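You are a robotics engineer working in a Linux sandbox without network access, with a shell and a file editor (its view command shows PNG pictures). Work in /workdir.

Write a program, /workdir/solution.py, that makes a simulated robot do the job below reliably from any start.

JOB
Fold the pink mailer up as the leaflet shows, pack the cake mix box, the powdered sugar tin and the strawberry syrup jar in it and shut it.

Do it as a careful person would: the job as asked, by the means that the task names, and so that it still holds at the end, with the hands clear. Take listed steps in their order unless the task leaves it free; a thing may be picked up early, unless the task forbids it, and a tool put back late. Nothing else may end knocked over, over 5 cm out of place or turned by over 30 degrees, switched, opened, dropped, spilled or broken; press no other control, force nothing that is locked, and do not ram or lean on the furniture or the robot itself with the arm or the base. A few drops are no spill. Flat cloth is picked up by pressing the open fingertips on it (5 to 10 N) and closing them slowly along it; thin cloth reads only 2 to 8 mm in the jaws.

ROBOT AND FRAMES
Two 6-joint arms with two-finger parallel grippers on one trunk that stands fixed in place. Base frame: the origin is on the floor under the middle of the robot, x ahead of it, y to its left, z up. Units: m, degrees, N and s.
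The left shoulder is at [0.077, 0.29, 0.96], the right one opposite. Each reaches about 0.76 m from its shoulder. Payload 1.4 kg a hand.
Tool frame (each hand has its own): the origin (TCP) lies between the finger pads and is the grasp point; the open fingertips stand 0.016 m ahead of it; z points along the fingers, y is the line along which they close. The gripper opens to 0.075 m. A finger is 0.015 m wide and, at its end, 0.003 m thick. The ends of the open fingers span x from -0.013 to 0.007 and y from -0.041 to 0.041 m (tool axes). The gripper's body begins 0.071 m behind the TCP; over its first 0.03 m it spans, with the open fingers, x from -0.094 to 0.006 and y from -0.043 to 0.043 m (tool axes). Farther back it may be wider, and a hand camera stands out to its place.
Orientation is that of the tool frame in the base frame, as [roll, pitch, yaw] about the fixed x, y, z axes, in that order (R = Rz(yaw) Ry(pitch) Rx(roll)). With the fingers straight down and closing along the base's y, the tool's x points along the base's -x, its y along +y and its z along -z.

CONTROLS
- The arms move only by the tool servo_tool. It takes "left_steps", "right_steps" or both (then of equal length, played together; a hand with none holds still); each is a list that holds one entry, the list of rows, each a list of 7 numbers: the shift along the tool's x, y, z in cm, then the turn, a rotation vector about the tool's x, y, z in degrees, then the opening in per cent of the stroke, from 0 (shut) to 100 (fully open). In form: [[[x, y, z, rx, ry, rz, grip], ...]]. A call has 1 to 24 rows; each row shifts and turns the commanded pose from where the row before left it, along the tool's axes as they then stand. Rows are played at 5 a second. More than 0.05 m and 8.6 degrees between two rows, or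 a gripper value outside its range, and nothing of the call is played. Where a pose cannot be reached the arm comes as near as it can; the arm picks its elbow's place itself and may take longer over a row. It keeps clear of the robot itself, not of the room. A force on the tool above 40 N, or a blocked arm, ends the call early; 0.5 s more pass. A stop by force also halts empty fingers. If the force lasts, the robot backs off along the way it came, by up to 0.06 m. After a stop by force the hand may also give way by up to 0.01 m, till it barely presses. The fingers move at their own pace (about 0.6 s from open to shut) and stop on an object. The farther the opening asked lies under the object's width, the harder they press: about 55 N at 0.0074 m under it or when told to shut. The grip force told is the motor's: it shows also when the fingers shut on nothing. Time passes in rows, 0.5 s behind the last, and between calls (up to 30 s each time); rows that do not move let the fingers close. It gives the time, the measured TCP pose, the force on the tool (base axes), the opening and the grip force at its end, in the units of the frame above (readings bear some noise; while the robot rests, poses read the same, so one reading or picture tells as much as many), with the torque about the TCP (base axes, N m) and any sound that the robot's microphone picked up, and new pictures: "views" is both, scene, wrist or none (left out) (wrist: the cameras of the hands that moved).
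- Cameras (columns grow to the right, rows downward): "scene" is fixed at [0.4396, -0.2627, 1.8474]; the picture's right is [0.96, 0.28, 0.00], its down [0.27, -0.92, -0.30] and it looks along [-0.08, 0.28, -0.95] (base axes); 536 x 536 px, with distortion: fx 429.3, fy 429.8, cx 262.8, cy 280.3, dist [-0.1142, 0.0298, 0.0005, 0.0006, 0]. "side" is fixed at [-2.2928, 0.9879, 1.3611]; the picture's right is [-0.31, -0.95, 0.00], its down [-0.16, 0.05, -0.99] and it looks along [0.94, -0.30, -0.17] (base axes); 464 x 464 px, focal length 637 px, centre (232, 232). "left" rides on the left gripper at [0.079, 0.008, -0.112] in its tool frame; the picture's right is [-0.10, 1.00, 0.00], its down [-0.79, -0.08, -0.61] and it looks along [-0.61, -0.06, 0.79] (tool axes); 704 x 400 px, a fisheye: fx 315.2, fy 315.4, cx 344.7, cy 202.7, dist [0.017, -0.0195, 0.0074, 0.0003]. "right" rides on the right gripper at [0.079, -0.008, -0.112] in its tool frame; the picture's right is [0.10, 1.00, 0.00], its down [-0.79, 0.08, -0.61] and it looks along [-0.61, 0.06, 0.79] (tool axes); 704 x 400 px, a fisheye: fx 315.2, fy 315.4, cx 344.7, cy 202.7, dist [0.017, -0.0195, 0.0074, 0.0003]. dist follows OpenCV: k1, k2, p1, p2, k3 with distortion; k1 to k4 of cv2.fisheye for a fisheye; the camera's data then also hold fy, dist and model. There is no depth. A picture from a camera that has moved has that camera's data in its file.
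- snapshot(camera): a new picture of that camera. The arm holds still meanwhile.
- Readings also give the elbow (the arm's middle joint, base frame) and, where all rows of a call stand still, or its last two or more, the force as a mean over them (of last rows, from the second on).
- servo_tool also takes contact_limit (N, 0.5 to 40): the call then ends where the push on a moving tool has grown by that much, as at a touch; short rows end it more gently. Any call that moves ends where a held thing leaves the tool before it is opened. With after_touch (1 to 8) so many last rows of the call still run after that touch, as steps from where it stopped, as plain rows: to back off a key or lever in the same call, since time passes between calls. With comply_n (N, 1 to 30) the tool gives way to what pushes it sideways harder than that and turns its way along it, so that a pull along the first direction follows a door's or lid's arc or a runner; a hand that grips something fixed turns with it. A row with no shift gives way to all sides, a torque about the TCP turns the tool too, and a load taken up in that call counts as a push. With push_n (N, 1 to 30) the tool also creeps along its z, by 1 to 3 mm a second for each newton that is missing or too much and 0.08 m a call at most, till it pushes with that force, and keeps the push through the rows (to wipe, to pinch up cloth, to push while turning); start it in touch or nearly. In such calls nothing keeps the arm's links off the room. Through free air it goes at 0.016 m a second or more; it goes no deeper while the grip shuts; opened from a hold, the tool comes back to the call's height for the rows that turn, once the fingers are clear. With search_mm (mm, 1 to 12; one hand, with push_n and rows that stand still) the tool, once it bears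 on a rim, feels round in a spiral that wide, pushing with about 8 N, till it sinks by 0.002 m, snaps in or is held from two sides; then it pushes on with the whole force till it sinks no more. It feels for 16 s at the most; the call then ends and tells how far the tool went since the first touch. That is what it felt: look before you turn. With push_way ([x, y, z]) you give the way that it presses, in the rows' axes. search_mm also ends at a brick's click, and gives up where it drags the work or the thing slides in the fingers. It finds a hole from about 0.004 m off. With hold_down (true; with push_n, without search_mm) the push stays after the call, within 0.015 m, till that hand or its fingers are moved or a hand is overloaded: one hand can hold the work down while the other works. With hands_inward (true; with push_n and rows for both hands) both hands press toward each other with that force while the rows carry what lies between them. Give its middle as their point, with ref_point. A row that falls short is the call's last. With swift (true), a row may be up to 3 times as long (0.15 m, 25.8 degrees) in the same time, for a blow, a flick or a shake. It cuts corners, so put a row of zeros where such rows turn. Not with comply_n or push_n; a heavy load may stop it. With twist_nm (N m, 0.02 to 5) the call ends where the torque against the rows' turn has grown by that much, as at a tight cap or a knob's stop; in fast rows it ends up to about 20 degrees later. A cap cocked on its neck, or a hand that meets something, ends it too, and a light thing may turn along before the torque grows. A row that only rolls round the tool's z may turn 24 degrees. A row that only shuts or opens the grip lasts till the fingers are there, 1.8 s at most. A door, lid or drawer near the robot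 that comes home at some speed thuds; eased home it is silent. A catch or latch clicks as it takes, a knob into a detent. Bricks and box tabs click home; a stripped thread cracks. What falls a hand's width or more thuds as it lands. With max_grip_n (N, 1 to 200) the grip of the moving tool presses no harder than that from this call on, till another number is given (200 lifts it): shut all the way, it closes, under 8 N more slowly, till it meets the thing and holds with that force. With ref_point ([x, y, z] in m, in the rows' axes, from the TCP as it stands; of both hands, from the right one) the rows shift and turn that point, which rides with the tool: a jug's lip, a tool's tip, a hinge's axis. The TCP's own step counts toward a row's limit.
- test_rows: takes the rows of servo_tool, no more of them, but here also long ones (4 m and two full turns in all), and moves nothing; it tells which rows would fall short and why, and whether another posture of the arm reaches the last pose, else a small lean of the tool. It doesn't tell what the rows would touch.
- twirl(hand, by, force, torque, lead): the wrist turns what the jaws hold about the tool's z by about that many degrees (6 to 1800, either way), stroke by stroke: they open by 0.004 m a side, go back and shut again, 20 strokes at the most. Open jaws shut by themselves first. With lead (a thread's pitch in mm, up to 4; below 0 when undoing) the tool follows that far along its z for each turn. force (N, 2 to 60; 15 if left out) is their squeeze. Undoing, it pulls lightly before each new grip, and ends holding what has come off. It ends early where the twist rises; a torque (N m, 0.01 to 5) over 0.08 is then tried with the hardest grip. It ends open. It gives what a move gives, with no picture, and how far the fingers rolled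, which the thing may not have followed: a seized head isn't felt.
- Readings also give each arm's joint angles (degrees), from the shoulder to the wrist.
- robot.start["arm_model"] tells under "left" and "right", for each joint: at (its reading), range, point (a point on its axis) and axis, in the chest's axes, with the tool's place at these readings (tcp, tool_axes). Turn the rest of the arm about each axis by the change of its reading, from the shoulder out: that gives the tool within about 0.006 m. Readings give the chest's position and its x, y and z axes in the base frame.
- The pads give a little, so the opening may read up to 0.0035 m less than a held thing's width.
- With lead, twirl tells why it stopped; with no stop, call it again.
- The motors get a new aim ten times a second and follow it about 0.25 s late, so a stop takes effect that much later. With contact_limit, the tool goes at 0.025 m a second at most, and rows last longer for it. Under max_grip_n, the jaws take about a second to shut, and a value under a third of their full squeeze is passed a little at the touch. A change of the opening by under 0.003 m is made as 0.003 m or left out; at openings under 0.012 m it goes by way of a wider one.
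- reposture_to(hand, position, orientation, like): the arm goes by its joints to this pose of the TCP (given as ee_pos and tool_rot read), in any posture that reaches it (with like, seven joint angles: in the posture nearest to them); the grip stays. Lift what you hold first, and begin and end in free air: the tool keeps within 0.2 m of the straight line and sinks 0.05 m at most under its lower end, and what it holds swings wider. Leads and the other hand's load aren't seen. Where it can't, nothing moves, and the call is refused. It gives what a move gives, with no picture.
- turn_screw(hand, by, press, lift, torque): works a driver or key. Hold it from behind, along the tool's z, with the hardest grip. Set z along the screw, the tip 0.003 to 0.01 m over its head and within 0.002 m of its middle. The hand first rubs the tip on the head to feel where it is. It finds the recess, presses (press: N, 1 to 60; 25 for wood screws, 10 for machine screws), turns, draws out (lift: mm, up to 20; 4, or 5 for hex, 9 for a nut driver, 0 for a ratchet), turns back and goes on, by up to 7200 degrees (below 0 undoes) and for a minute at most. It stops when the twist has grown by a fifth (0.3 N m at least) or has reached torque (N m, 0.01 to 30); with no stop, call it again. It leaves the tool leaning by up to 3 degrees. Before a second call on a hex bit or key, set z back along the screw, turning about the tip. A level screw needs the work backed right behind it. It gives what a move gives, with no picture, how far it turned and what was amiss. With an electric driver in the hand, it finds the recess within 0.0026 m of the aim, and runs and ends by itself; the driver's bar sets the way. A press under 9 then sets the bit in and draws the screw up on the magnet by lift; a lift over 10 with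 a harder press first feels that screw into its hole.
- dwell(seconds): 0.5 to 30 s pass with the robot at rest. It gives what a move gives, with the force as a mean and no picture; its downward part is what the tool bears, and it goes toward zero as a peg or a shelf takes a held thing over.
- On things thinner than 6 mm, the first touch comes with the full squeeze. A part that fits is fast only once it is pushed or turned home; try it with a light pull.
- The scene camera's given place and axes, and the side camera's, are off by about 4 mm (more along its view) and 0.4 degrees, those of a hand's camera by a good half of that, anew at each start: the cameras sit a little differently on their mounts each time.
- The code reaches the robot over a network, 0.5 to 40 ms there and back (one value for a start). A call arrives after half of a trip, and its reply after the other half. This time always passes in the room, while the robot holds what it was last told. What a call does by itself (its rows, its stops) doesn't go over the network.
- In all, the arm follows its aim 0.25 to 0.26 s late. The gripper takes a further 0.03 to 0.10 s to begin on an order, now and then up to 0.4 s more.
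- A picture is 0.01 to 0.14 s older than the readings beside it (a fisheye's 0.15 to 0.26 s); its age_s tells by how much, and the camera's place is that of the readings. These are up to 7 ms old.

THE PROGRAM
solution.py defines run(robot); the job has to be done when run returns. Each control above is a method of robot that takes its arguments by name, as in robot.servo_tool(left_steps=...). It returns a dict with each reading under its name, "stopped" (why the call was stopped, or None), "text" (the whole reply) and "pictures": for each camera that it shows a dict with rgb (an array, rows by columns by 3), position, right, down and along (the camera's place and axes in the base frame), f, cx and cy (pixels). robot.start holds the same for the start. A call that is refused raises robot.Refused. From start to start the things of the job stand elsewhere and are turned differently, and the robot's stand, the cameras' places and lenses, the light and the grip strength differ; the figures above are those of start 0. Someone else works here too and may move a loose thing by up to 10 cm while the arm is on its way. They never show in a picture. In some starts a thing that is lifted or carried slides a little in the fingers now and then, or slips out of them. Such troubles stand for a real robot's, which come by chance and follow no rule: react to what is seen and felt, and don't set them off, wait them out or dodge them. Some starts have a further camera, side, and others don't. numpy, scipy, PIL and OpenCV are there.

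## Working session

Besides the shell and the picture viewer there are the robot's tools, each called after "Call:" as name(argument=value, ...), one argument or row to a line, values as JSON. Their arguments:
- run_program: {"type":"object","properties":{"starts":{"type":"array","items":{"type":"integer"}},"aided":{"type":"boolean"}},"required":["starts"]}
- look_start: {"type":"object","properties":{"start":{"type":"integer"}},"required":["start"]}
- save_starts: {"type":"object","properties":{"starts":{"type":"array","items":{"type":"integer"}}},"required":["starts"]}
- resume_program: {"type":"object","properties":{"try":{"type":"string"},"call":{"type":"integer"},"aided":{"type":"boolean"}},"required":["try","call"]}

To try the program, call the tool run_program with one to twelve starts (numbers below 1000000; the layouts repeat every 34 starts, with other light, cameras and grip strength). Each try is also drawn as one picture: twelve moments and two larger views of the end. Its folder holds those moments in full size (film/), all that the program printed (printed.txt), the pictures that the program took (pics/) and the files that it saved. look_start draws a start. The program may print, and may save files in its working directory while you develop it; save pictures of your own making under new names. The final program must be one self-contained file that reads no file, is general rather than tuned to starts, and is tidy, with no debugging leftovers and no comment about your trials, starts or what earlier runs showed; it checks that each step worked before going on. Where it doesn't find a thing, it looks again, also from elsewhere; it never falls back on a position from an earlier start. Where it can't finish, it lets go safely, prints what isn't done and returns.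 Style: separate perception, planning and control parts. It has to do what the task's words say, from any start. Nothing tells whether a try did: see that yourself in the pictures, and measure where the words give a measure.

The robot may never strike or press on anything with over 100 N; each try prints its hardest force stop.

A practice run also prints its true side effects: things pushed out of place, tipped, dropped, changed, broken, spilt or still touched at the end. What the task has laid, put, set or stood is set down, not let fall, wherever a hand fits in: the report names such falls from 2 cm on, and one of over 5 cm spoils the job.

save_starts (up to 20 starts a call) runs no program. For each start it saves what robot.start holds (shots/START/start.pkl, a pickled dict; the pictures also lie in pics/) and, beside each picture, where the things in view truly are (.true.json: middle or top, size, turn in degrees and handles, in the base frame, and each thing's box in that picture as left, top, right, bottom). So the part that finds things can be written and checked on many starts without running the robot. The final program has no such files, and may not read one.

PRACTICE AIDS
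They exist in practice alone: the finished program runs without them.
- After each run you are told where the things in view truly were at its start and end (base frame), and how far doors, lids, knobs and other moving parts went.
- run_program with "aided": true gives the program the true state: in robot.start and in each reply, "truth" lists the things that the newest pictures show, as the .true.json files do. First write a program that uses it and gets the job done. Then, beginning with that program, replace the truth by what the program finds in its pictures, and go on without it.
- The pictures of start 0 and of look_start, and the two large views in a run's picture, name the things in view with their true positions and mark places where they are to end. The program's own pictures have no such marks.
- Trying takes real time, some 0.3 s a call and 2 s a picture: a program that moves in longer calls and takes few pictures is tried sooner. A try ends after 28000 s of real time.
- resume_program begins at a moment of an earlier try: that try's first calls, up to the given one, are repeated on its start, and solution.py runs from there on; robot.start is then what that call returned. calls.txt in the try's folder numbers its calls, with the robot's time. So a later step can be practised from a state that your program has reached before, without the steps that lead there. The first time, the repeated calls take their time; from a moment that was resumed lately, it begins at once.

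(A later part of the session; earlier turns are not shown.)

```bash
cd /workdir; cat src/k_job.py
```

```text
# ---------------------------------------------------------------------------------------------
# The job
# ---------------------------------------------------------------------------------------------

# How a side may be left by a roll: the angles of its outer wall, rim and inner wall.
SIDE_STATES = [(90, 78, 100), (52, 33, 78), (48, 20, 48), (38, 5, 27), (3, 0, 19)]


class Job(Hands):
    """The steps of the job. Each is checked by a look, and tried again if it did not work."""

    def steps(self):
        return ([('finding the things', self.get_bearings)] +
                [('creasing a side', self.fold, ('inner', side)) for side in SIDES] +
                [('raising the front wall', self.fold, 'front')] +
                [(f'folding a {ear} in', self.fold, (ear, side)) for ear in ('back ear', 'front ear') for side in SIDES] +
                [('raising the back wall', self.raise_back)] +
                [('rolling a side in', self.lock_side)] * len(SIDES) +
                [('packing the goods', self.pack)] * len(GOODS) +
                [('folding a wing', self.fold, ('wing', side)) for side in SIDES] +
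                [('shutting the lid', self.close), ('putting the board back', self.put_board_back)])

    def work(self, first=0):
        steps = self.steps()
        for k, (title, step, *args) in list(enumerate(steps))[first:]:
            self.made, self.shunned = [], []
            self.begin(k, step, args)  # dev
            try:
                step(*args)
            except Exception as trouble:
                print(traceback.format_exc()[-600:] if not isinstance(trouble, Trouble) else '', end='')  # dev
                print(f'Stopped: {trouble}. Not done:', ', '.join(dict.fromkeys(name for name, *_ in steps[k:])))
                break
            print(f"{self.rig.reply['t']:.0f} s: done with {title}", *[move.__name__ for move in self.made], sep=', ')
        self.clear_away()

    def clear_away(self):
        self.withdraw(HANDS)
        try:
            self.go({hand: replace(PARKED[hand], width=OPEN) for hand in HANDS})
        except Trouble as trouble:
            print(f'The arms stay where they are: {trouble}')

    def whim_for(self, move):
        return 0 if move in (self.drag, self.carry) else min(0.12 * self.made.count(move), 0.36)

    def attempt(self, move, *args):
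        """Makes a move, in another way if this step has made it before; if it breaks off, the hands withdraw."""
        Option.whim = self.whim_for(move)
        self.made.append(move)
        try:
            return move(*args)
        except Trouble as trouble:
            print(f"{self.rig.reply['t']:.0f} s: {move.__name__} broke off: {trouble}")
            self.shunned += [place_of(self.mailer.pose)] * isinstance(trouble, Barred)
            self.withdraw()
        finally:
            Option.whim = 0
            self.eyes.pushed(6, 2.5, 1)

    def get_bearings(self):
        """Looks round from high up, and then at the blank from many sides, which shows the arms' errors."""
        views = [self.eyes.view(hand, self.rig.robot.start['pictures'][hand]) for hand in HANDS]
        seen = self.eyes.discover(views)
        for toward, pitch in ((0, 15), (45, 20), (-45, 20)):
            R = rz(toward) @ ry(-pitch) @ DOWN
            self.go({hand: Way(frame(R, (310, 220 * side + toward, 990)), OPEN) for hand, side in zip(HANDS, SIDES)})
            views += [self.eyes.view(hand) for hand in HANDS]
            seen = (seen and self.eyes.follow(views[-2:])) or self.eyes.discover(views[-2:])
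        self.survey() if seen else self.sweep_for_blank()
        self.eyes.take_stock(views)
        for swing, pitch, roll, far in ((30, -10, 12, 290), (-35, 15, -15, 270), (-15, -15, 17, 250), (45, 20, -8, 270)):
            views += self.watch(self.mailer.pose[:3, 3], spread=80, swing=swing, pitch=pitch, roll=roll, far=far)
            self.eyes.follow(views[-2:])
        self.eyes.tracker.anchor()
        self.eyes.take_stock(views)
        for target in ((600, -200), (650, 300), (450, -450), (700, 0)):
            if 'board' not in [block.name for block in self.planner.blocks]:
                views += self.watch(np.array([*target, TABLE]), pitch=20, far=420)
                self.eyes.take_stock(views)
        self.view_board(40)
        self.eyes.mark_table()
        self.home = self.planner.block('board').pose

    def sweep_for_blank(self):
        for target in product((330, 480), (0, 200, -200)):
            if self.eyes.discover(self.watch(np.array([*target, TABLE]), far=450)):
                return
        raise Trouble('the mailer is not to be seen')

    def stand(self, stage):
        """Slides the mailer to where the arms can do a stage of the job, with the board out of its way."""
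        target = choose_stand(self.planner, stage, self.shunned)
        if target is None:
            return
        enough = stage_value(self.planner.supposing(mailer=replace(self.mailer, pose=target)), stage, self.planner.floor) - 0.1
        misses = [np.inf] * 2
        for _ in range(8):
            miss = max(np.divide(apart(self.mailer.pose, target), (7, 2.2)))
            if miss < 1 or miss > 0.8 * misses[-2] or (miss < 3.5 and stage_value(self.planner, stage, enough) > enough):
                return
            self.note('stand %s %s %.2f' % (stage, vec(place_of(target)), enough))  # dev
            by = clearing_shift(self.planner, target)
            if by is None:
                misses.append(miss)
                stop = next_stop(self.planner, target)
                by_wall = self.eyes.tracker.locked or (self.made.count(self.carry) < 3 and carry_plan(self.planner.supposing(floor=0.15), stop).options)
                self.attempt(self.carry if by_wall else self.drag, stop)
                self.survey()
            else:
                self.shift_board(by)

    def shift_board(self, by):
        self.attempt(self.shove, by)
        self.view_board(np.linalg.norm(by))

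    def view_board(self, reach):
        """Finds the board and the goods on it anew; gives the names of the goods that are not known."""
        board = self.planner.block('board')
        elsewhere = [b.name for b in self.planner.blocks if b not in riders(self.planner)]
        views, sought = self.locate(board, reach), [good for good in GOODS if good.name not in elsewhere]
        for swing, pitch in ((30, 10), (-30, 25), (None, None)):
            sought = self.eyes.find_goods(sought, views)
            if not sought or swing is None:
                return [good.name for good in sought]
            views = self.glance(board.pose[:3, 3], swing, pitch, 380)

    def put_board_back(self):
        for _ in range(3):
            by = (self.home - self.planner.block('board').pose)[:3, 3]
            if np.linalg.norm(by) > 25:
                self.shift_board(by)

    def fold(self, name):
        """Folds a panel till it is seen to rest far enough up."""
        stage, crush = kind(name), 22
        for _ in range(6):
            angle = self.mailer.angle(name)
            if angle >= LEAST[stage]:
                return
            self.stand('box' if stage == 'wing' else stage)
            if stage in ('wing', 'front ear'):
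                self.attempt(self.wing if stage == 'wing' else self.front_ear, name[1])
            elif stage == 'inner' or angle < LIFTED:
                self.attempt(self.pinch_lift, name)
            elif stage == 'front':
                self.attempt(self.scoop, name, crush)
                crush = min(crush + 3, 30)
            else:
                self.attempt(self.scoop, name)
            self.survey(name)
        if self.mailer.angle(name) < LEAST[stage] - 3:
            raise Trouble(f'the {stage} does not stay folded')

    def raise_back(self):
        for _ in range(3):
            if not self.planner.keeper:
                self.stand('crank')
                self.attempt(self.crank)
            if self.planner.keeper:
                self.tilt_back(87)
            self.survey('back')
            if self.planner.keeper and 85 < self.mailer.angle('back') < 89:
                return
        if not self.planner.keeper or not 83 < self.mailer.angle('back') < 91:
            raise Trouble('the back wall does not stand')

    def lock_side(self):
        """Rolls a side over its two ears till its tabs have clicked into their slots, or it stands all the same."""
        locked = [side for side in SIDES if ('outer', side) in self.eyes.tracker.locked]
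        side = -locked[0] if locked else SIDES[HANDS.index(self.planner.keeper)]
        creases, ear, clicks = [(name, side) for name in ('outer', 'rim', 'inner')], ('back ear', side), self.rig.clicks
        for _ in range(6):
            if locked and self.planner.keeper != HANDS[side < 0]:
                self.attempt(self.take_over, -side)
                self.survey(ear)
            if locked:
                self.stand('box')
            rolled = self.mailer.angle(creases[0]) > 80 and sum(map(self.mailer.angle, creases)) > 245
            if rolled and self.made.count(self.reseat) == 2:
                break
            for last in (105, 112, 120):
                if not rolled and self.mailer.angle(ear) < LEAST['back ear']:
                    self.attempt(self.back_ear, side, last)
                    self.survey(ear)
            self.attempt(self.reseat if rolled else self.roll, side)
            if self.rig.clicks - clicks >= 2:
                break
            self.withdraw()
            views = self.watch(apply(self.mailer.pose, (side * 90, 0, 40)))
            self.eyes.decide(views, [dict(zip(creases, angles)) for angles in SIDE_STATES])
            self.survey()
        else:
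            raise Trouble('the tabs of a side do not click in')
        self.eyes.tracker.lock(creases + [('front ear', side), ear])
        if locked:
            self.withdraw(HANDS)
            self.survey()

    def pack(self):
        """Packs the nearest good that is not yet in the box. One that is hard to take is first turned or brought nearer."""
        if not any(block.packed is not None for block in self.planner.blocks):
            self.view_board(30)
        loose = [self.planner.block(good.name) for good in GOODS if self.planner.block(good.name).packed is None]
        good = min(loose, key=lambda g: min(np.linalg.norm(g.pose[:3, 3] - MOUNT[hand]) for hand in HANDS))
        self.locate(good)
        for _ in range(10):
            Option.whim = self.whim_for(self.transfer)
            move, *args = packing_move(self.planner, good)
            if move == 'shift':
                self.shift_board(*args)
            else:
                self.attempt(self.nudge if move == 'turn' else self.transfer, good, *args)
            if not self.mailer.holds(good) or self.eyes.find(good, self.survey(), 15, 15) <= SURE:
                self.locate(good)
            if self.mailer.holds(good):
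                good.packed = inverse(self.mailer.pose) @ good.pose
                return
        raise Trouble(f'the {good.name} could not be packed')

    def locate(self, block, reach=30):
        """Finds a thing anew, from other sides and farther round if need be. Gives the views that show it."""
        for swing, pitch, far, more in ((0, 20, 300, 0), (0, 15, 380, 100), (30, 25, 400, 130), (-30, 5, 450, 220)):
            views = self.glance(block.pose[:3, 3], swing, pitch, far + block.size[0] / 3)
            if views and self.eyes.find(block, views, reach + more, 30 if block.name == 'board' else 90) > SURE:
                if block.name != 'board' and abs((rest := self.resting(block.pose))[2, 3] - block.pose[2, 3]) > 1:
                    block.pose = rest
                    self.eyes.find(block, views, 25, 10)
                return views
        raise Trouble(f'the {block.name} is not to be seen')

    def close(self):
        for _ in range(4):
            self.stand('box')
            self.attempt(self.shut)
            self.survey('lid', 'flap')
            if self.mailer.angle('lid') > 77:
                return
            if self.mailer.angle('lid') < 15:
                for side in SIDES:
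                    self.fold(('wing', side))
        raise Trouble('the lid does not stay shut')


def run(robot):
    Job(Rig(robot)).work()
```

```bash
cd /workdir; cat src/j_moves.py
```

```text
# ---------------------------------------------------------------------------------------------
# Control: the moves
# ---------------------------------------------------------------------------------------------

class Hands:
    """Makes the planned moves, each after a look from right above its place."""

    def __init__(self, rig):
        self.rig, self.arms, self.move = rig, rig.arms, rig.move
        self.planner = Planner(rig.arms)
        self.eyes = Eyes(rig, self.planner)

    @property
    def mailer(self):
        return self.planner.mailer

    def go(self, goals, **options):
        """Takes the hands to their goals through free air. If a route is barred or there is none,
        another one is sought, for which an idle hand may be parked."""
        idle = {hand: PARKED[hand] for hand in HANDS if hand != self.planner.keeper and not self.arms[hand].busy()}
        for attempt in range(5):
            route = self.planner.route({**idle, **goals} if attempt % 2 else goals, attempt)
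            try:
                if route:
                    self.move(route, step=40, hold=2, **options)
                    break
            except Barred:
                pass
        else:
            raise Barred('no free route for the arms')
        for hand in route:
            self.rig.realign(hand)

    def reach(self, paths):
        """Goes to the first waypoints, with an idle hand out of the way of them all."""
        goals = {hand: ways[0] for hand, ways in paths.items()}
        for hand, ways in paths.items():
            other = self.arms[OTHER[hand]]
            if other.hand not in (*paths, self.planner.keeper) and arms_gap(self.planner.rate(hand, ways)[1], [Stance(other, other.goal)]) < 3:
                goals[other.hand] = PARKED[other.hand]
        self.go(goals)

    def watch(self, target, **wish):
        """Pictures of the place at `target`, taken with the hands that are free."""
        paths = viewing_plan(self.planner, target, **wish).ways(self.mailer)
        return self.look(paths) if paths else []

    def glance(self, target, swing, pitch, far):
        """A picture of the place at `target`, taken with the hand that is best placed."""
        paths = self.planner.best([o for hand in HANDS for o in viewing_options(hand, target, swing, pitch, 0, far)]).ways(self.mailer)
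        return self.look(paths) if paths else []

    def look(self, paths):
        """Pictures from the paths' first waypoints, or from as near to them as the hands get."""
        try:
            self.reach(paths)
        except Barred:
            self.move({hand: [self.arms[hand].goal] for hand in paths}, hold=2)
        return [self.eyes.view(hand) for hand in paths]

    def survey(self, *loose):
        """Looks at the mailer, from other sides if need be. The `loose` creases may stand at any angle."""
        for swing, pitch, far in ((0, 8, 340), (25, 20, 400), (-25, 0, 400), (0, 15, 470)):
            views = self.watch(apply(self.mailer.pose, (0, 15, 25)), swing=swing, pitch=pitch, far=far)
            if views and self.eyes.follow(views, loose):
                return views
        raise Trouble('the mailer is not to be seen')

    def approach(self, planning, *args):
        """Plans a move, goes to where it begins and looks from there. Gives each hand's waypoints as they then are due."""
        for attempt in range(4):
            plan = planning(self.planner, *args)
            if not plan.options:
                raise Trouble('the hands do not reach there')
            planned = plan.ways(self.mailer)
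            self.note('%s%s %.2f' % (planning.__name__[:-5], ''.join(h[0].upper() for h in planned), plan.value), *[w[1] for w in planned.values()])  # dev
            self.reach(planned)
            seen = self.eyes.follow([self.eyes.view(hand) for hand in planned])
            due = plan.ways(self.mailer)
            if not seen and attempt == 0:
                self.survey()
            elif all(max(np.divide(apart(a.pose, b.pose), (15, 8))) < 1 for hand in due for a, b in zip(planned[hand], due[hand])):
                return due
        raise Trouble('the mailer does not stay in its place')

    def let_go(self, hand):
        """Takes the force off, opens the jaws a little and draws them back till they are clear."""
        arm = self.arms[hand]
        if self.planner.keeper == hand:
            self.planner.keeper = None
        self.rig.relax(hand)
        self.rig.grip(hand, min(OPEN, max(arm.width + 12, 28)))
        here = arm.goal
        ends = [here.moved(here.pose, z=-back).moved(np.eye(4), z=up) for back, up in ((40, 0), (60, 0), (80, 0), (25, 45), (60, 30), (0, 70))]
        end = max(ends, key=lambda w: self.planner.rate(hand, [replace(w, room=20)])[0])
        self.move({hand: [here.moved(here.pose, z=-20), end]}, step=20)

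    def withdraw(self, hands=None):
        """Frees the hands that are near things; without `hands`, all but one that keeps hold of the mailer."""
        for hand in hands or [h for h in HANDS if h != self.planner.keeper]:
            arm = self.arms[hand]
            if arm.holding or Stance(arm, Way(arm.pose(), arm.width)).clearance(self.mailer, self.planner.blocks, (), 20) < 1:
                try:
                    self.let_go(hand)
                except Stopped:
                    pass
        self.eyes.pushed(8, 3, 2)

    def slide(self, paths, press, pull):
        """Presses shut fingertips on a flat thing and takes it along. The arms are soft, so they have to
        `pull` as hard as friction asks; a single hand pulls on, a little harder each time, till it is there."""
        level = np.eye(4)
        self.move({hand: [ways[1].moved(level, z=8)] for hand, ways in paths.items()})
        self.rig.settle(list(paths), 4, 2)
        self.move({hand: [ways[1].moved(level), ways[1].pressing(level, (0, 0, -press))] for hand, ways in paths.items()}, step=10)
        pulled = {}
        for hand, ways in paths.items():
            along = apply(ways[-2].pose, tip()) - apply(ways[1].pose, tip())
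            pulled[hand] = [w.pressing(level, pull * along / max(np.linalg.norm(along), 15) - (0, 0, press)) for w in ways[2:-1]]
        self.move(pulled, step=10, hold=1)
        for hand in paths if len(paths) == 1 else ():
            self.catch_up(hand, 0.7 * press)
        self.note('slid', level, *paths, truth=1)  # dev
        ends = {hand: ways[-2].moved(level, *-self.arms[hand].miss()[:2]) for hand, ways in paths.items()}
        self.move({hand: [w.pressing(level, (0, 0, -press)), w, w.moved(level, z=45)] for hand, w in ends.items()}, step=15)

    def catch_up(self, hand, most):
        """Adds to a hand's sideways force, up to `most` N, till it has reached its goal."""
        arm = self.arms[hand]
        for _ in range(8):
            lag = arm.miss() * (1, 1, 0)
            force = arm.goal.force + lag / max(np.linalg.norm(lag) / 2.5, 13)
            if np.linalg.norm(lag) < 9 or np.linalg.norm(force[:2]) > most or abs(arm.miss()[2]) > 15:
                return
            self.move({hand: [replace(arm.goal, force=force)]}, hold=1)

    def drag(self, target):
        """Slides the mailer with both hands. It slips a little under them, so they aim beyond the target."""
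        self.slide(self.approach(drag_plan, blend(self.mailer.pose, target, 1.12)), DRAG_PRESS, 0.5 * DRAG_PRESS)
        self.eyes.pushed(10, 4, 0.5, target)

    def hover(self, plan, block):
        """Goes to where a one-handed move on a thing begins, and looks whether it still stands there,
        which shut jaws may hide. Gives the hand and its waypoints."""
        if not plan.options:
            raise Trouble(f'the hands do not reach the {block.name}')
        (hand, planned), = plan.ways(self.mailer).items()
        self.note('%s %s %.2f' % (plan.options[0].make.__name__[:-5] + hand[0].upper(), block.name, plan.value), planned[1], planned[-1])  # dev
        self.reach({hand: planned})
        if self.eyes.find(block, [self.eyes.view(hand)], 20, 8, 7 * (block.name != 'board')) <= SURE and planned[0].width:
            raise Trouble(f'the {block.name} is no longer in its place')
        return hand, plan.ways(self.mailer)[hand]

    def shove(self, by):
        """Shifts the board, with all that stands on it."""
        hand, ways = self.hover(shove_plan(self.planner, by), self.planner.block('board'))
        self.slide({hand: ways}, BOARD_PRESS, 0.17 * BOARD_PRESS)
        for block in riders(self.planner):
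            block.pose = shift(*by) @ block.pose

    def nudge(self, good, plan):
        """Turns the cake box with a push."""
        hand, (over, start, end) = self.hover(plan, good)
        self.move({hand: [start.moved(good.pose, z=20)]}, hold=1)
        self.rig.settle([hand], 3)
        self.move({hand: [start, end]}, step=8, hold=1)
        self.move({hand: [blend_ways(end, start, 0.3).moved(good.pose), over]}, step=20)

    def carry(self, target):
        """Slides the mailer by a wall."""
        hand = self.planner.keeper
        if not hand:
            (hand, ways), = self.approach(carry_plan, target).items()
            self.move({hand: [ways[1]]}, hold=1)
            self.rig.settle([hand], 2)
            if self.rig.grip(hand, 0) < 1.2:
                raise Trouble('the jaws missed the wall')
        arm, M = self.arms[hand], self.mailer.pose
        grasp = inverse(M) @ arm.pose()
        self.move({hand: [Way(blend(M, target, t) @ shift(z=2) @ grasp) for t in np.linspace(0, 1, 5)] + [Way(target @ grasp)]}, step=12, hold=1)
        self.eyes.pushed(5, 3, 0.5, arm.pose() @ inverse(grasp))
        if not self.planner.keeper:
            self.let_go(hand)

    def pinch_lift(self, name):
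        """Takes a flat panel from crease to edge and tips it up, so that its edge stays off the table.
        The hand bears toward the crease, so that the outer tip slides and the inner one does not."""
        (hand, ways), = self.approach(pinch_lift_plan, name).items()
        press, bias, squeeze = {'back ear': (16, 4, 10), 'inner': (20, 5, 12), 'front': (24, 6, 13)}[kind(name)]
        arm, down, E, top = self.arms[hand], ways[1], self.mailer.crease(name), ways[-1].angles[name]
        inner, length = np.sign(down.at[1]), PANELS[name].length
        for again in (True, False):
            self.move({hand: [down.moved(E, z=9)]})
            self.rig.settle([hand])
            self.move({hand: [down, down.pressing(E, (0, 0, -0.6 * press), tip(8 * inner)),
                              down.pressing(E, (0, bias, -press), tip(inner * down.width / 3))]}, step=6)
            held = self.rig.grip(hand, 0, squeeze)
            self.note('shut', E, hand)  # dev
            if not again or not length - 22 < held < length - 9:
                break
            self.rig.grip(hand, held + 4)
            self.move({hand: [arm.goal.moved(E, z=9)]})
            down = down.moved(E, y=length - 4 - held)
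        pivot = E @ shift(*apply(inverse(E) @ arm.pose(), tip(inner * held / 2))[:2], CARD)

        def rolled(angle, force):
            pose = pivot @ frame(rx(-angle)) @ inverse(pivot) @ down.pose
            return Way(pose).pressing(E, (0, bias * (force / press) ** 3, -force), tip(inner * (held / 2 + 8)))

        reached = 0
        for angles in ((5, 16), (27,), ((top + 27) / 2, top)):
            if arm.width > length - 14:
                self.move({hand: [rolled(a, np.interp(a, [20, 60], [press, 0.6 * press])) for a in angles]}, step=14, hold=2 * (top in angles))
                reached = angles[-1]
        self.note('top %d' % reached, E, hand)  # dev
        self.move({hand: [rolled(0.45 * reached, 0.5 * press), rolled(0.4 * reached, 0)]}, step=20)
        width = min(OPEN, max(held + 8, 20))
        self.rig.grip(hand, width)
        self.move({hand: [replace(rolled(0.3 * reached, 0), width=width).moved(E, z=60)]}, step=20)
        self.eyes.expect({name: max(0.45 * (reached - 12), 0)}, 8)

    def scoop(self, name, crush=0):
        """Folds a lifted panel well past upright while the other hand holds the blank down."""
        (hand, ways), (other, holding) = self.approach(scoop_plan, name).items()
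        E, hold, press, last = self.mailer.crease(name), holding[2], -holding[1].force[2], ways[-1].angles[name]
        self.move({hand: [ways[1].moved(E, z=8)], other: [hold.moved(E, z=9)]})
        self.rig.settle([hand], 2)
        self.rig.settle([other], 4, 2)
        self.note('above', E, hand, other)  # dev
        self.move({hand: [ways[1]], other: [hold, holding[1]]}, step=8)
        self.move({hand: [ways[1].moved(E, y=7), ways[2]]}, step=8)
        self.move({hand: ways[3:], other: [replace(hold, force=np.r_[-0.6 * w.force[:2], -press]) for w in ways[3:]]}, step=12, hold=4)
        self.note('fold', E, hand, other, truth=1)  # dev
        back = [replace(w.moved(E), width=48) for w in ways[:1:-1] if w.angles[name] > 86]
        back = {hand: back + [back[-1].moved(E, y=-6, z=55)]}
        if np.linalg.norm(self.arms[hand].miss()) > 28:
            raise Trouble('a hand is caught on something')
        if crush:
            self.move({hand: [ways[-1].pressing(E, (0, 1.5, -9))]})
            self.move({other: [hold, holding[0]]}, step=20)
            self.overfold(hand, crush)
            self.move(back, step=20)
        else:
            self.move({**back, other: [hold.pressing(E, (0, 0, -8))]}, step=25)
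            self.move({other: [hold, holding[0]]}, step=20)
        self.eyes.expect({name: 87 if crush else 0.59 * (last - 12)}, 6)

    def overfold(self, hand, force):
        """The other hand joins the one that has folded the front wall, and each presses it down with this force."""
        E, pressed, other = self.mailer.crease('front'), self.arms[hand].goal, OTHER[hand]
        self.eyes.expect({'front': 138}, 6)
        plan = overfold_plan(self.planner.supposing(keeper=hand), -np.sign(apply(inverse(E), pressed.pose[:3, 3])[0]))
        if not plan.options:
            raise Trouble('the second hand does not reach the front wall')
        over, touch, down = plan.ways(self.mailer)[other]
        self.go({other: over})
        self.move({other: [touch.moved(E, z=8)]})
        self.rig.settle([other], 2)
        for part in (0.5, 1):
            push = part * force * np.array([0, 0.2, -1])
            self.move({other: [blend_ways(touch, down, part * force / 28).pressing(E, push)],
                       hand: [pressed.moved(E, y=0.2 * part * force, z=-0.4 * part * force).pressing(E, push)]}, step=8, hold=int(4 * part))
        self.note('crush %d' % force, E, hand, other, truth=1)  # dev
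        self.move({other: [touch, over.moved(E, y=-6, z=15)], hand: [pressed]}, step=20)
        self.go({other: PARKED[other]})
        self.eyes.expect({('front ear', side): -20 for side in SIDES}, 10)

    def front_ear(self, side):
        """Sweeps a front ear round while the other hand holds the front wall."""
        (hand, ways), (other, holding) = self.approach(front_ear_plan, side).items()
        M, name = self.mailer.pose, ('front ear', side)
        self.move({hand: [ways[1]], other: [holding[1]]})
        self.rig.settle([other], 2)
        if self.rig.grip(other, 0, 30) < 1.2:
            raise Trouble('the jaws missed the front wall')
        self.move({other: [replace(holding[1], width=0).pressing(M, (0, 0, -6))]})
        self.move({hand: ways[2:-1]}, step=15, hold=4)
        self.note('sweep', M, hand, other, truth=1)  # dev
        self.move({hand: [w.moved(M) for w in ways[-3:-7:-1]] + [ways[-6].moved(M, z=55)]}, step=25)
        self.move({other: [replace(holding[1], width=0)]})
        self.rig.grip(other, 50)
        self.move({other: [holding[0]]}, step=20)
        self.eyes.expect({name: 0.59 * (ways[-2].angles[name] - 12)}, 6)

    def crank(self):
        """Raises the back wall by its ear, and keeps hold of it."""
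        (hand, ways), = self.approach(crank_plan, crank_advance(self.planner)).items()
        M, arm = self.mailer.pose, self.arms[hand]
        self.move({hand: [ways[1]]})
        self.rig.settle([hand], 2)
        if self.rig.grip(hand, 0, hold=1) < 1.2:
            raise Trouble('the jaws missed the back ear')
        self.note('gripped', M, hand)  # dev
        rise, press = ([replace(w, width=0) for w in part] for part in (ways[2:-5], ways[-5:]))
        self.move({hand: rise}, step=14)
        self.note('cranked', M, hand, truth=1)  # dev
        self.eyes.pushed(15, 5, 3, rise[-1].carry @ M)
        self.eyes.expect({'back': 25}, 12)
        drift = shift(*(apply(arm.pose(), tip()) - apply(arm.goal.pose, tip()))[:2])
        press = [replace(w, pose=drift @ w.pose) for w in press]
        self.move({hand: [press[0].pressing(M, (0, -1, -6))]})
        self.rig.grip(hand, 0, 9, hold=2)
        self.note('eased', M, hand, truth=1)  # dev
        for w in press[1:]:
            self.move({hand: [w]}, step=5, hold=2)
            self.note('pin', M, hand, truth=1)  # dev
            for squeeze in (6, 4):
                if arm.miss()[2] < -6:
                    self.rig.grip(hand, 0, squeeze, hold=3)
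                    self.note('loose', M, hand, truth=1)  # dev
        self.move({hand: [press[-1]]}, hold=3)
        self.note('stop', M, hand, truth=1)  # dev
        self.rig.grip(hand, 0, hold=2)
        self.note('held', M, hand, truth=1)  # dev
        self.planner.keeper = hand
        self.eyes.pushed(10, 4, 1, drift @ press[-1].carry @ M)
        self.eyes.expect(press[-1].angles, 5)

    def tilt_back(self, angle):
        """Turns the hand that holds a back ear till the back wall stands at this angle."""
        hand, M = self.planner.keeper, self.mailer.pose
        pose = M @ about(rx(angle - self.mailer.angle('back')), (0, 66.5, CARD / 2)) @ inverse(M) @ self.arms[hand].pose()
        self.move({hand: [Way(pose).pressing(M, (0, 0, -8), apply(inverse(pose) @ M, (apply(inverse(M), pose[:3, 3])[0], 25, 0)))]}, step=6)
        self.eyes.pushed(3, 1)
        self.eyes.expect({'back': angle}, 4)

    def back_ear(self, side, last):
        """Bends a back ear that stands out too far inward again."""
        (hand, ways), = self.approach(back_ear_plan, side, last).items()
        M = self.mailer.pose
        self.move({hand: ways[1:]}, step=12, hold=2)
        self.note('bent', M, hand, truth=1)  # dev
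        self.move({hand: [w.moved(M) for w in ways[:2:-1]] + [ways[3].moved(M, y=-30, z=50)]}, step=20)
        self.eyes.expect({('back ear', side): 86}, 6)

    def roll(self, side):
        """Rolls a side over its ears while the other hand holds the mailer down."""
        (hand, ways), = self.approach(roll_plan, side).items()
        M, holder = self.mailer.pose, self.planner.keeper
        self.move({hand: [ways[1]]})
        self.rig.settle([hand], 2)
        hold = self.arms[holder].goal
        hold = replace(hold, at=apply(inverse(hold.pose) @ M, (-side * 85, 20, 0)))

        def holding(w):
            return {holder: [replace(hold, force=np.r_[-0.5 * w.force[:2], -14])]}

        self.move({hand: ways[2:5], **holding(ways[4])}, step=8, max_grip_n=200)
        self.eyes.expect({('outer', side): 60, ('inner', side): 60}, 25)
        self.rig.steer(hand, ways[5:-2], holding, step=8)
        lowered = ways[-3].moved(M, z=ways[-2].pose[2, 3] - ways[-3].pose[2, 3])
        self.move({hand: [lowered, ways[-2]], holder: [hold.pressing(M, (0, 0, -8))]}, step=4, hold=3)
        self.note('closed', M, hand, holder, truth=1)  # dev
        self.seat(hand, side)

    def reseat(self, side):
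        """Goes astride a side that is rolled but not locked, and seats it."""
        (hand, ways), = self.approach(seat_plan, side).items()
        self.move({hand: [ways[1]]}, step=10, hold=1, contact_limit=12)
        self.seat(hand, side)

    def seat(self, hand, side):
        """Feels where a rolled side stands, pushes its tabs out over their slots, and presses on its rim till both click."""
        arm, clicks = self.arms[hand], self.rig.clicks
        if abs(arm.miss()[2]) > 12 or not 6 < self.rig.grip(hand, 0, 35) < 16:
            raise Trouble('the side is not between the jaws')
        off = apply(inverse(self.mailer.pose) @ arm.pose(), tip())[0] - side * 104.5
        self.eyes.pushed(5, 2, 1, self.mailer.pose @ shift(off))
        self.eyes.expect({('outer', side): 90, ('rim', side): 70, ('inner', side): 108}, 4)
        self.rig.grip(hand, 15)
        for cant, force in ((9, 27), (11.5, 29), (13.5, 30), (7, 32), (15.5, 31), (4, 33)):
            rest, *ways = [astride(self.mailer, side, height, 15, n, part * cant)
                           for height, n, part in ((17, 0, 0), (15, 5, 0.7), (14, 10, 1), (14, 20, 1), (15, force, 0.8))]
            self.move({hand: [rest]}, step=5)
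            try:
                self.move({hand: ways}, step=5, hold=1)
            except Barred:
                pass
            self.note('pressed', self.mailer.pose, hand, truth=2)  # dev
            self.move({hand: [ways[0], rest]})
            if self.rig.clicks - clicks >= 2:
                break
        self.move({hand: [astride(self.mailer, side, 25, 30)]})

    def take_over(self, side):
        """A hand takes hold of a rolled side, and the other one lets go."""
        hand, holder = HANDS[side > 0], self.planner.keeper
        if apart(self.arms[hand].pose(), astride(self.mailer, side, 25, 13).pose)[0] > 15:
            self.move({hand: self.approach(seat_plan, side)[hand][1:]}, step=10)
        self.move({hand: [astride(self.mailer, side, 25, 13)]})
        if self.rig.grip(hand, 0) < 5:
            raise Trouble('the jaws missed the side')
        if holder:
            self.let_go(holder)
        self.planner.keeper = hand

    def transfer(self, good, plan):
        """Carries a good as planned."""
        hand, (over, take, *planned) = self.hover(plan, good)
        arm, level = self.arms[hand], np.eye(4)
        self.move({hand: [blend_ways(over, take, 0.5), take.moved(level, z=12)]}, hold=1)
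        self.rig.settle([hand], 3)
        self.move({hand: [take]}, step=6, hold=1)
        self.rig.settle([hand], 2)
        held = self.rig.grip(hand, 0, 14)
        self.note('taken', good.pose, hand)  # dev
        if abs(held - good.size[0]) > 8:
            raise Trouble(f'the jaws missed the {good.name}')
        slip, grasp = inverse(take.pose) @ arm.pose(), inverse(take.pose) @ good.pose

        def due():
            return [replace(w, pose=w.pose @ slip, width=held) for w in plan.ways(self.mailer)[hand][2:]]

        self.planner.blocks.remove(good)
        try:
            arm.weight = WEIGHT[good.name]
            self.move({hand: [replace(take.moved(level, z=45), width=held)]}, carrying=True)
            arm.load = apply(inverse(take.pose), good.corners())
            self.go({hand: due()[0]}, carrying=True)
            self.eyes.follow([self.eyes.view(hand)])
            above, lower, put = due()
            self.move({hand: [lower]}, hold=1, carrying=True)
            self.rig.settle([hand], 2)
            self.move({hand: [put.moved(level, z=5)]}, step=8, hold=1, carrying=True)
            self.rig.settle([hand], 2)
            self.move({hand: [put.moved(level, z=-1)]}, step=3, hold=1, carrying=True)
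            self.note('put', self.mailer.pose, hand)  # dev
        finally:
            good.pose = self.resting(arm.pose() @ inverse(slip) @ grasp)
            self.planner.blocks.append(good)
        self.rig.grip(hand, planned[-1].width)
        self.move({hand: [replace(w, width=arm.goal.width) for w in (lower, above)]})

    def resting(self, pose):
        """The pose of a good once it stands on what is under it."""
        board, place = self.planner.block('board'), pose[:3, 3]
        height = (board.size[2] if outside(apply(inverse(board.pose), place), board.edges) < 0 else
                  CARD if outside(apply(inverse(self.mailer.pose), place), EDGES[0]) < 0 else 0)
        return poses_of([place_of(pose)], TABLE + height)[0]

    def wing(self, side):
        """Folds a wing flat onto the lid, so that it springs back no farther than upright."""
        (hand, ways), (other, holding) = self.approach(wing_plan, side).items()
        M = self.mailer.pose
        self.move({hand: [ways[1]], other: [holding[1]]}, hold=1)
        self.rig.settle([other], 2)
        self.rig.grip(other, 0, 30)
        hold = self.arms[other].goal
        self.move({hand: ways[2:-1], other: [replace(hold, force=np.r_[-0.5 * w.force[:2], -10]) for w in ways[2:-1]]}, step=12, hold=3)
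        self.note('sweep', M, hand, other, truth=1)  # dev
        self.move({hand: [w.moved(M) for w in ways[-3:-6:-1]] + ways[-1:]}, step=20)
        self.move({other: [hold]})
        self.rig.grip(other, holding[0].width)
        self.move({other: [holding[0]]}, step=20)
        self.eyes.expect({('wing', side): 90}, 6)
        self.eyes.expect({'lid': self.mailer.angle('lid')}, 4)

    def twist(self, plan):
        """Turns the flap level, and hands it over to the hand that will shut the lid. Gives that hand and its waypoints."""
        (other, turning), = self.approach(lambda _: Plan(plan.value, plan.options[:1])).items()
        hand, ways, M = OTHER[other], plan.options[1].ways(self.mailer), self.mailer.pose
        self.move({other: [turning[1]]}, hold=1)
        self.rig.settle([other], 2)
        if self.rig.grip(other, 0) < 1.2:
            raise Trouble('the jaws missed the flap')
        self.note('gripped', M, other, truth=1)  # dev
        self.move({other: turning[2:-2]}, step=15, hold=2)
        self.note('twist', M, other, truth=1)  # dev
        self.eyes.expect(turning[-3].angles, 5)
        self.go({hand: ways[0]})
        self.note('come', M, hand, other, truth=1)  # dev
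        self.move({hand: [ways[1]]}, hold=1, max_grip_n=200)
        self.rig.settle([hand], 2)
        self.note('over', M, hand, other, truth=1)  # dev
        self.move({hand: [ways[2]], other: [turning[-3].moved(M)]}, step=6, hold=1)
        self.note('both', M, hand, other, truth=1)  # dev
        self.rig.grip(other, turning[-2].width)
        self.note('open', M, hand, other, truth=1)  # dev
        self.move({other: turning[-1:]}, step=20)
        self.note('alone', M, hand, other, truth=1)  # dev
        self.go({other: PARKED[other]})
        self.note('parked', M, hand, truth=1)  # dev
        return hand, ways

    def shut(self):
        """Bends the flap, swings the lid down and tucks the flap in behind the front wall."""
        plan = lid_plan(self.planner)
        if len(plan.options) == 2:
            hand, ways = self.twist(plan)
        else:
            (hand, ways), = self.approach(lambda _: plan).items()
            self.move({hand: ways[1:3]}, step=8, hold=1, max_grip_n=200)
        M = self.mailer.pose
        for part in [ways[3:5], ways[5:7], ways[7:9]] + [[w] for w in ways[9:-1] + [ways[-2].pressing(M, (0, 0, -15))]]:
            self.move({hand: part}, step=8, hold=1)
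            self.note('tuck', M, hand, truth=1)  # dev
            if self.arms[hand].miss()[2] < -18:
                raise Trouble('the lid does not go down')
        self.move({hand: [ways[-2].moved(M), ways[-1]]})
        self.eyes.expect({'lid': 90, 'flap': 90}, 3)
```

```bash
cd /workdir; cat src/i_control.py src/e_eyes.py
```

```text
# ---------------------------------------------------------------------------------------------
# Control
# ---------------------------------------------------------------------------------------------

STIFFNESS = np.array([80, 80, 80, 10, 10, 10.]) * 1000      # N mm for each radian
BACKLASH = np.radians([.2, .12, .07, .08, .15, .04])
FRICTION = np.radians([.39, .5, .4, .85, .72, .8])
SAG = np.radians([0, -.15, -.2, 0, 0, 0])
MAX_ROWS, ROW = 24, (49, 8.5)
MAX_DODGES, DODGE = 4, 4        # so often a path may give way to the robot's own body, by so many mm


class Stopped(Trouble):
    """A move ended before its last row."""


class Barred(Stopped):
    """A move was ended before a row that the arms could not have followed."""


def read_pose(reply, hand):
    R = Rotation.from_euler('xyz', reply[hand + '_tool_rot'], degrees=True).as_matrix()
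    return frame(R, np.array(reply[hand + '_ee_pos']) * 1000)


class Arm:
    """One arm: its readings, what it was last told, and the errors between readings and truth."""

    def __init__(self, hand, reply):
        self.hand = hand
        self.errors = np.zeros(15)          # joint offsets, shift of the base, shift and turn of the camera
        self.command = read_pose(reply, hand)
        self.sense = np.zeros(6)            # the way in which each joint last moved
        self.trim = np.zeros(6)
        self.holding = False                # while it is, the jaws are told to shut
        self.load = np.zeros((0, 3))        # points on what it carries, in the tool frame
        self.weight = 0.0
        self.astray = False                 # whether the robot's command may differ from `command`
        self.read(reply)
        self.goal = Way(self.pose(), self.width)

    @property
    def offsets(self):
        return self.errors[:6]

    @property
    def base_error(self):
        return self.errors[6:9]

    def read(self, reply):
        self.q = joints_for(self.hand, read_pose(reply, self.hand))[0]
        self.force = np.array(reply[self.hand + '_force'])
        self.width = reply[self.hand + '_gripper_width'] * 1000
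        lag = joints_for(self.hand, self.command)[0] - self.q
        self.slack = BACKLASH * np.clip(1.5 * lag / self.friction(self.q), -1, 1)

    def pose_at(self, q, errors=None):
        errors = self.errors if errors is None else errors
        return shift(*errors[6:9]) @ forward(self.hand, q + errors[:6])

    def pose(self):
        """Where the tool truly is."""
        return self.pose_at(self.q - self.slack)

    def recalibrate(self, errors):
        """Takes on a new estimate of the errors; the arm's goal stays where it truly is."""
        q = self.joints(self.goal.pose)[0]
        self.errors = errors.copy()
        self.goal = replace(self.goal, pose=self.pose_at(q))

    def joints(self, pose):
        """The readings at which the tool truly has this pose, and their room to the limits."""
        q, room = joints_for(self.hand, shift(*-self.base_error) @ pose)
        q = q - self.offsets
        return q, min(room + 3, room_of(q))

    def friction(self, q, torques=0.0):
        """How far each joint trails its command; that grows with the load that it bears."""
        return FRICTION + 0.13 * np.abs(weight_torques(self.hand, q) - torques) / STIFFNESS

    def torques(self, q, w):
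        """What the joints must add to press as the waypoint asks and to bear the load."""
        force = w.force + (0, 0, self.weight)
        return jacobian(self.hand, q + self.offsets).T @ np.r_[force, np.cross(w.pose[:3, :3] @ w.at, w.force)]

    def aim(self, w):
        """The command that leads to a waypoint, led on by the joints' friction and by the force to be applied."""
        q = self.joints(w.pose)[0]
        sense = np.clip(self.sense + (q - self.joints(self.goal.pose)[0]) / np.radians(.15), -1, 1)
        self.trim[sense * self.sense <= 0] = 0
        self.sense, self.goal = sense, w
        torques = self.torques(q, w)
        lead = sense * (self.friction(q, torques) + BACKLASH) + SAG + self.trim + torques / STIFFNESS
        return forward(self.hand, np.clip(q + lead, LOW, HIGH))

    def rows(self, target, count):
        """So many rows that take the command to the target."""
        opening = 0 if self.holding else np.clip(self.goal.width / OPEN * 100, 0, 100)
        poses = [blend(self.command, target, t) for t in np.linspace(0, 1, count + 1)]
        steps = [inverse(a) @ b for a, b in zip(poses, poses[1:])]
        self.command = target
        return [[round(float(v), 5) for v in (*step[:3, 3] / 10, *turn_vector(step[:3, :3]), opening)] for step in steps]

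    def miss(self):
        """By how much the goal's working point is missed."""
        return apply(self.goal.pose, self.goal.at) - apply(self.pose(), self.goal.at)

    def busy(self):
        """Whether it holds or presses on something."""
        return self.holding or self.goal.force.any()

    def give(self):
        """By how many mm the working point sinks for each newton."""
        J = jacobian(self.hand, self.q)
        rise = J[2] + np.cross(J[3:].T, self.goal.pose[:3, :3] @ self.goal.at)[:, 2]
        return rise / STIFFNESS @ rise

    def lean_into_error(self):
        """Sets the lead of each joint that stands off its goal so that the next row takes it there."""
        error = self.joints(self.goal.pose)[0] - (self.q - self.slack)
        off = np.abs(error) > np.radians([.12, .12, .15, .25, .25, .4])
        short = off & (error * self.sense > 0.9 * np.abs(error))
        self.trim[short] += np.clip(0.8 * error[short], -.015, .015)
        self.trim[off & ~short] = 0
        self.sense[off] = np.sign(error[off])

    def memory(self):
        return self.command, self.goal, self.sense.copy(), self.trim.copy()

    def recall(self, memory):
        self.command, self.goal, self.sense, self.trim = memory

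    def restart(self, command):
        """Goes on from where the arm is, after a move that was not played to its end."""
        self.command, self.sense, self.trim = command, np.zeros(6), np.zeros(6)
        self.goal = Way(self.pose(), self.goal.width)


class Rig:
    """Moves the arms along waypoints."""

    def __init__(self, robot):
        self.robot = robot
        self.reply = robot.start
        self.arms = {hand: Arm(hand, self.reply) for hand in HANDS}
        self.clicks = 0

    def move(self, paths, step=15, hold=0, carrying=False, **options):
        """Plays paths (hand -> waypoints) together, in rows of `step` mm, then `hold` rows at rest. Rows that the
        arms could not follow are never sent: the path gives way a little there, or else the move ends before them."""
        ways = {hand: w + w[-1:] * hold for hand, w in self._divide(paths, step).items()}
        done, count, dodges = 0, len(next(iter(ways.values()))), 0
        while done < count:
            before = {hand: self.arms[hand].memory() for hand in ways}
            steps, served = self._rows(ways, done, count)
            short = re.findall(r'(?m)^(left|right).*?\(row (\d+): (.*)', self._call('test_rows', **steps)['text'])
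            if short:
                for hand, memory in before.items():
                    self.arms[hand].recall(memory)
                hand, row, cause = min(short, key=lambda s: int(s[1]))
                k, dodges = served[int(row) - 1], dodges + 1
                if dodges > MAX_DODGES:
                    count = k - 1
                else:
                    away = shift(*DODGE * self._escape(hand, {h: w[k] for h, w in ways.items()}, cause))
                    ways[hand][k:] = [replace(w, pose=away @ w.pose) for w in ways[hand][k:]]
                continue
            try:
                self._take(self._call('servo_tool', **steps, **options), paths)
                done = served[-1] + 1
            except self.robot.Refused as refusal:
                for hand, memory in before.items():
                    self.arms[hand].recall(memory)
                raise Barred(str(refusal)) from refusal
            except Stopped as stop:
                # Card that springs off a finger is told like a lost load.
                let_go = re.search(r'row (\d+).*left the tool', str(stop))
                if carrying or not let_go:
                    raise
                done = served[np.clip(int(let_go[1]) - 1, 0, len(served) - 1)]
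        if dodges > MAX_DODGES:
            raise Barred('a pose is out of reach')

    def _escape(self, hand, goals, cause):
        """The direction in which a hand's goal gains the most of the room that it lacks."""
        w, other = goals[hand], self.arms[OTHER[hand]]
        beside = [Stance(other, goals.get(other.hand, other.goal))]

        def room(by):
            stance = Stance(self.arms[hand], replace(w, pose=shift(*by) @ w.pose))
            return arms_gap([stance], beside) if 'other arm' in cause else stance.body_room() if 'body' in cause else stance.room

        return unit(np.array([room(by) - room(-by) for by in 4 * np.eye(3)]))

    def _call(self, control, **arguments):
        reply = getattr(self.robot, control)(**arguments)
        self.clicks += sum(line.count('click') for line in reply['text'].splitlines() if line.startswith('heard'))
        return reply

    def _rows(self, ways, first, count):
        """The rows of one call from waypoint `first` on, and the waypoint that each row serves."""
        rows, served = {hand: [] for hand in ways}, []
        for k in range(first, count):
            if len(served) > MAX_ROWS - 4:
                break
            aims = {hand: self.arms[hand].aim(path[k]) for hand, path in ways.items()}
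            parts = int(max(max(np.divide(apart(self.arms[hand].command, aim), ROW)) for hand, aim in aims.items())) + 1
            for hand, aim in aims.items():
                rows[hand] += self.arms[hand].rows(aim, parts)
            served += [k] * parts
        return {hand + '_steps': [r] for hand, r in rows.items()}, served

    def steer(self, hand, ways, beside, most=3.5, **options):
        """Takes a hand that works against card through the waypoints one by one, and makes up by up to
        `most` N for the height that it misses. `beside` gives the other hand's path for each waypoint."""
        arm, extra = self.arms[hand], 0.0
        for w in ways:
            self.move({hand: [replace(w, force=w.force + (0, 0, extra))], **beside(w)}, **options)
            miss = arm.miss()
            if miss[2] < -14 or np.linalg.norm(miss) > 28:
                raise Trouble('a hand is caught on something')
            extra = np.clip(extra + 0.6 * miss[2] / arm.give(), -most, most)
            self.trace(hand, [extra])  # dev

    def _divide(self, paths, step):
        paths = {hand: [self.arms[hand].goal] + list(ways) for hand, ways in paths.items()}
        count = max(map(len, paths.values()))
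        paths = {hand: ways + ways[-1:] * (count - len(ways)) for hand, ways in paths.items()}
        progress = [0]
        for k in range(count - 1):
            spans = [(*apart(w[k].pose, w[k + 1].pose), np.linalg.norm(w[k].force - w[k + 1].force)) for w in paths.values()]
            progress.append(progress[-1] + max((np.array(spans) / (step, min(0.3 * step, 6.5), 3)).max(), 1e-3))
        marks = np.linspace(0, progress[-1], int(np.ceil(progress[-1])) + 1)[1:]
        places = [(min(int(p), count - 2), p) for p in np.interp(marks, progress, range(count))]
        return {hand: [blend_ways(w[k], w[k + 1], p - k) for k, p in places] for hand, w in paths.items()}

    def _take(self, reply, hands):
        self.reply = reply
        for arm in self.arms.values():
            arm.read(reply)
        if reply['stopped'] or 'short' in reply['text']:
            for hand in hands:
                self.arms[hand].restart(read_pose(reply, hand))
                self.arms[hand].astray |= 'left the tool' not in (reply['stopped'] or '')
            raise Stopped(reply['stopped'] or 'a pose could not be reached')

    def realign(self, hand):
        """In free air, tells an arm its command outright, if a stop has left it in doubt or the arm is far off its goal."""
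        arm = self.arms[hand]
        if arm.astray or max(np.divide(apart(arm.pose(), arm.goal.pose), (15, 4))) > 1:
            print('REALIGN', hand, arm.astray, apart(arm.pose(), arm.goal.pose))  # dev
            try:
                turned = Rotation.from_matrix(arm.command[:3, :3]).as_euler('xyz', degrees=True)
                reply = self._call('reposture_to', hand=hand, position=(arm.command[:3, 3] / 1000).tolist(), orientation=turned.tolist())
            except self.robot.Refused:
                return
            arm.astray = False
            self._take(reply, [hand])

    def picture(self, hand):
        return self._call('snapshot', camera=hand)['pictures'][hand]

    def settle(self, hands, within=1.5, tries=3):
        """Works off what friction leaves between the hands and their goals."""
        for _ in range(tries):
            off = [hand for hand in hands if np.linalg.norm(self.arms[hand].miss()) > within]
            if not off:
                return
            for hand in off:
                self.arms[hand].lean_into_error()
            self.move({hand: [self.arms[hand].goal] for hand in off}, hold=1)

    def relax(self, hand):
        """Takes the force off a hand, and then tells it to stay just where it is."""
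        arm = self.arms[hand]
        if arm.goal.force.any():
            self.move({hand: [arm.goal.moved(arm.goal.pose)]})
        arm.restart(arm.command)
        self.move({hand: [arm.goal]})

    def grip(self, hand, width, force=200, hold=0):
        """Sets the jaws and leaves the arm as it is; gives the width that they reach. They open only on an arm that does not press."""
        arm = self.arms[hand]
        if width and arm.holding and (arm.goal.force.any() or apart(arm.command, read_pose(self.reply, hand))[1] > 2.2):
            self.relax(hand)
        arm.holding, arm.goal = width == 0, replace(arm.goal, width=width)
        arm.load, arm.weight = np.zeros((0, 3)), 0.0
        try:
            self.move({hand: [arm.goal]}, hold=hold, max_grip_n=force)
        except Stopped:
            self.move({hand: [arm.goal]}, hold=hold, max_grip_n=force)
        for _ in range(3):
            if self.reply[hand + '_grip_force'] > 0.5 * min(force, 40) or abs(arm.width - width) < 2.5:
                break
            self.move({hand: [arm.goal]}, hold=1)
        if arm.holding:
            arm.goal = replace(arm.goal, width=arm.width)
        return arm.width
# ---------------------------------------------------------------------------------------------
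# Perception: looking
# ---------------------------------------------------------------------------------------------

SURE = 0.42     # the quality from which a thing counts as found


class Eyes:
    """Takes pictures with the hands' cameras, and keeps what the arms and the planner know up to date."""

    def __init__(self, rig, planner):
        self.rig, self.planner, self.tracker = rig, planner, Tracker()
        self.greys = {hand: [] for hand in HANDS}
        self.publish()

    def view(self, hand, picture=None):
        arms, greys = self.rig.arms, self.greys[hand]
        view = View(picture or self.rig.picture(hand), arms[hand], arms[OTHER[hand]], np.median(greys, axis=0) if len(greys) > 4 else None)
        greys += [view.grey] * (len(greys) <= 4)
        return view

    def publish(self):
        for hand, arm in self.rig.arms.items():
            arm.recalibrate(self.tracker.state[Tracker.ERRORS[hand]])
        self.planner.mailer = self.tracker.mailer()
        for block in self.planner.blocks:
            if block.packed is not None:
                block.pose = self.planner.mailer.pose @ block.packed

    def expect(self, angles, doubt):
        for name, angle in angles.items():
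            self.tracker.bent(name, angle, doubt)
        self.publish()

    def pushed(self, shift_by, turn_by, bend_by=0.0, pose=None):
        self.tracker.shaken(shift_by, turn_by, bend_by, pose)
        self.publish()

    def follow(self, views, loose=()):
        """Corrects what is known of the mailer; tells whether the views show it."""
        self.tracker.shaken(0.3, 0.1, 0.1)
        seen = self.tracker.correct(views, loose)
        self.publish()
        return seen

    def decide(self, views, cases):
        """Follows the mailer on each of several assumptions about its creases, and keeps what the views bear out best."""
        results = []
        for angles in cases:
            tracker = deepcopy(self.tracker)
            for name, angle in angles.items():
                tracker.bent(name, angle, 8)
            tracker.correct(views)
            found, due = tracker.support(views)
            results.append((found - 0.55 * due, tracker))
        self.tracker = max(results, key=lambda r: r[0])[1]
        self.publish()

    def discover(self, views):
        """Seeks the flat blank anywhere in front of the robot."""
        self.tracker = Tracker()
        seen = self.tracker.correct(views, (), 350, 180)
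        self.publish()
        return seen

    def find(self, block, views, reach, spin, rise=0):
        """Seeks a thing round where it was; if the views show it, it is noted there. Gives the quality,
        with an allowance for a thing in the box, whose walls shade and hide a part of it."""
        found, quality = max((find_block(block, view, reach, spin, self.tracker.random, rise) for view in views), key=lambda f: f[1], default=(block, 0))
        quality *= 1.7 if block.name in PLACES and self.planner.mailer.holds(found) else 1
        if quality > SURE:
            block.pose = found.pose
        return quality

    def take_stock(self, views):
        """Seeks the leaflet and the board, and the goods on that."""
        mailer = self.planner.mailer
        leaflet, board = LEAFLET.at(mailer.pose @ shift(y=450)), BOARD.at(BOARD.pose)
        qualities = {leaflet: self.find(leaflet, [view.without(mailer) for view in views], 320, 55), board: self.find(board, views, 400, 90)}
        self.planner.blocks = [block for block, quality in qualities.items() if quality > SURE]
        if qualities[board] > SURE:
            self.find_goods(GOODS, views)

    def find_goods(self, goods, views):
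        """Seeks goods on the board; gives those that the views do not show."""
        board, missing = self.planner.block('board'), []
        for good in goods:
            sought = good.at(board.pose @ shift(z=board.size[2]))
            if self.find(sought, views, 135, 180) <= SURE:
                missing.append(good)
            elif good.name in [block.name for block in self.planner.blocks]:
                self.planner.block(good.name).pose = sought.pose
            else:
                self.planner.blocks.append(sought)
        return missing

    def mark_table(self):
        """Notes the part of the table that things are seen to stand on."""
        feet = [apply(self.planner.mailer.pose, RIM_POINT)] + [block.corners() for block in self.planner.blocks]
        self.planner.table = ConvexHull(np.vstack(feet)[:, :2]).equations
```

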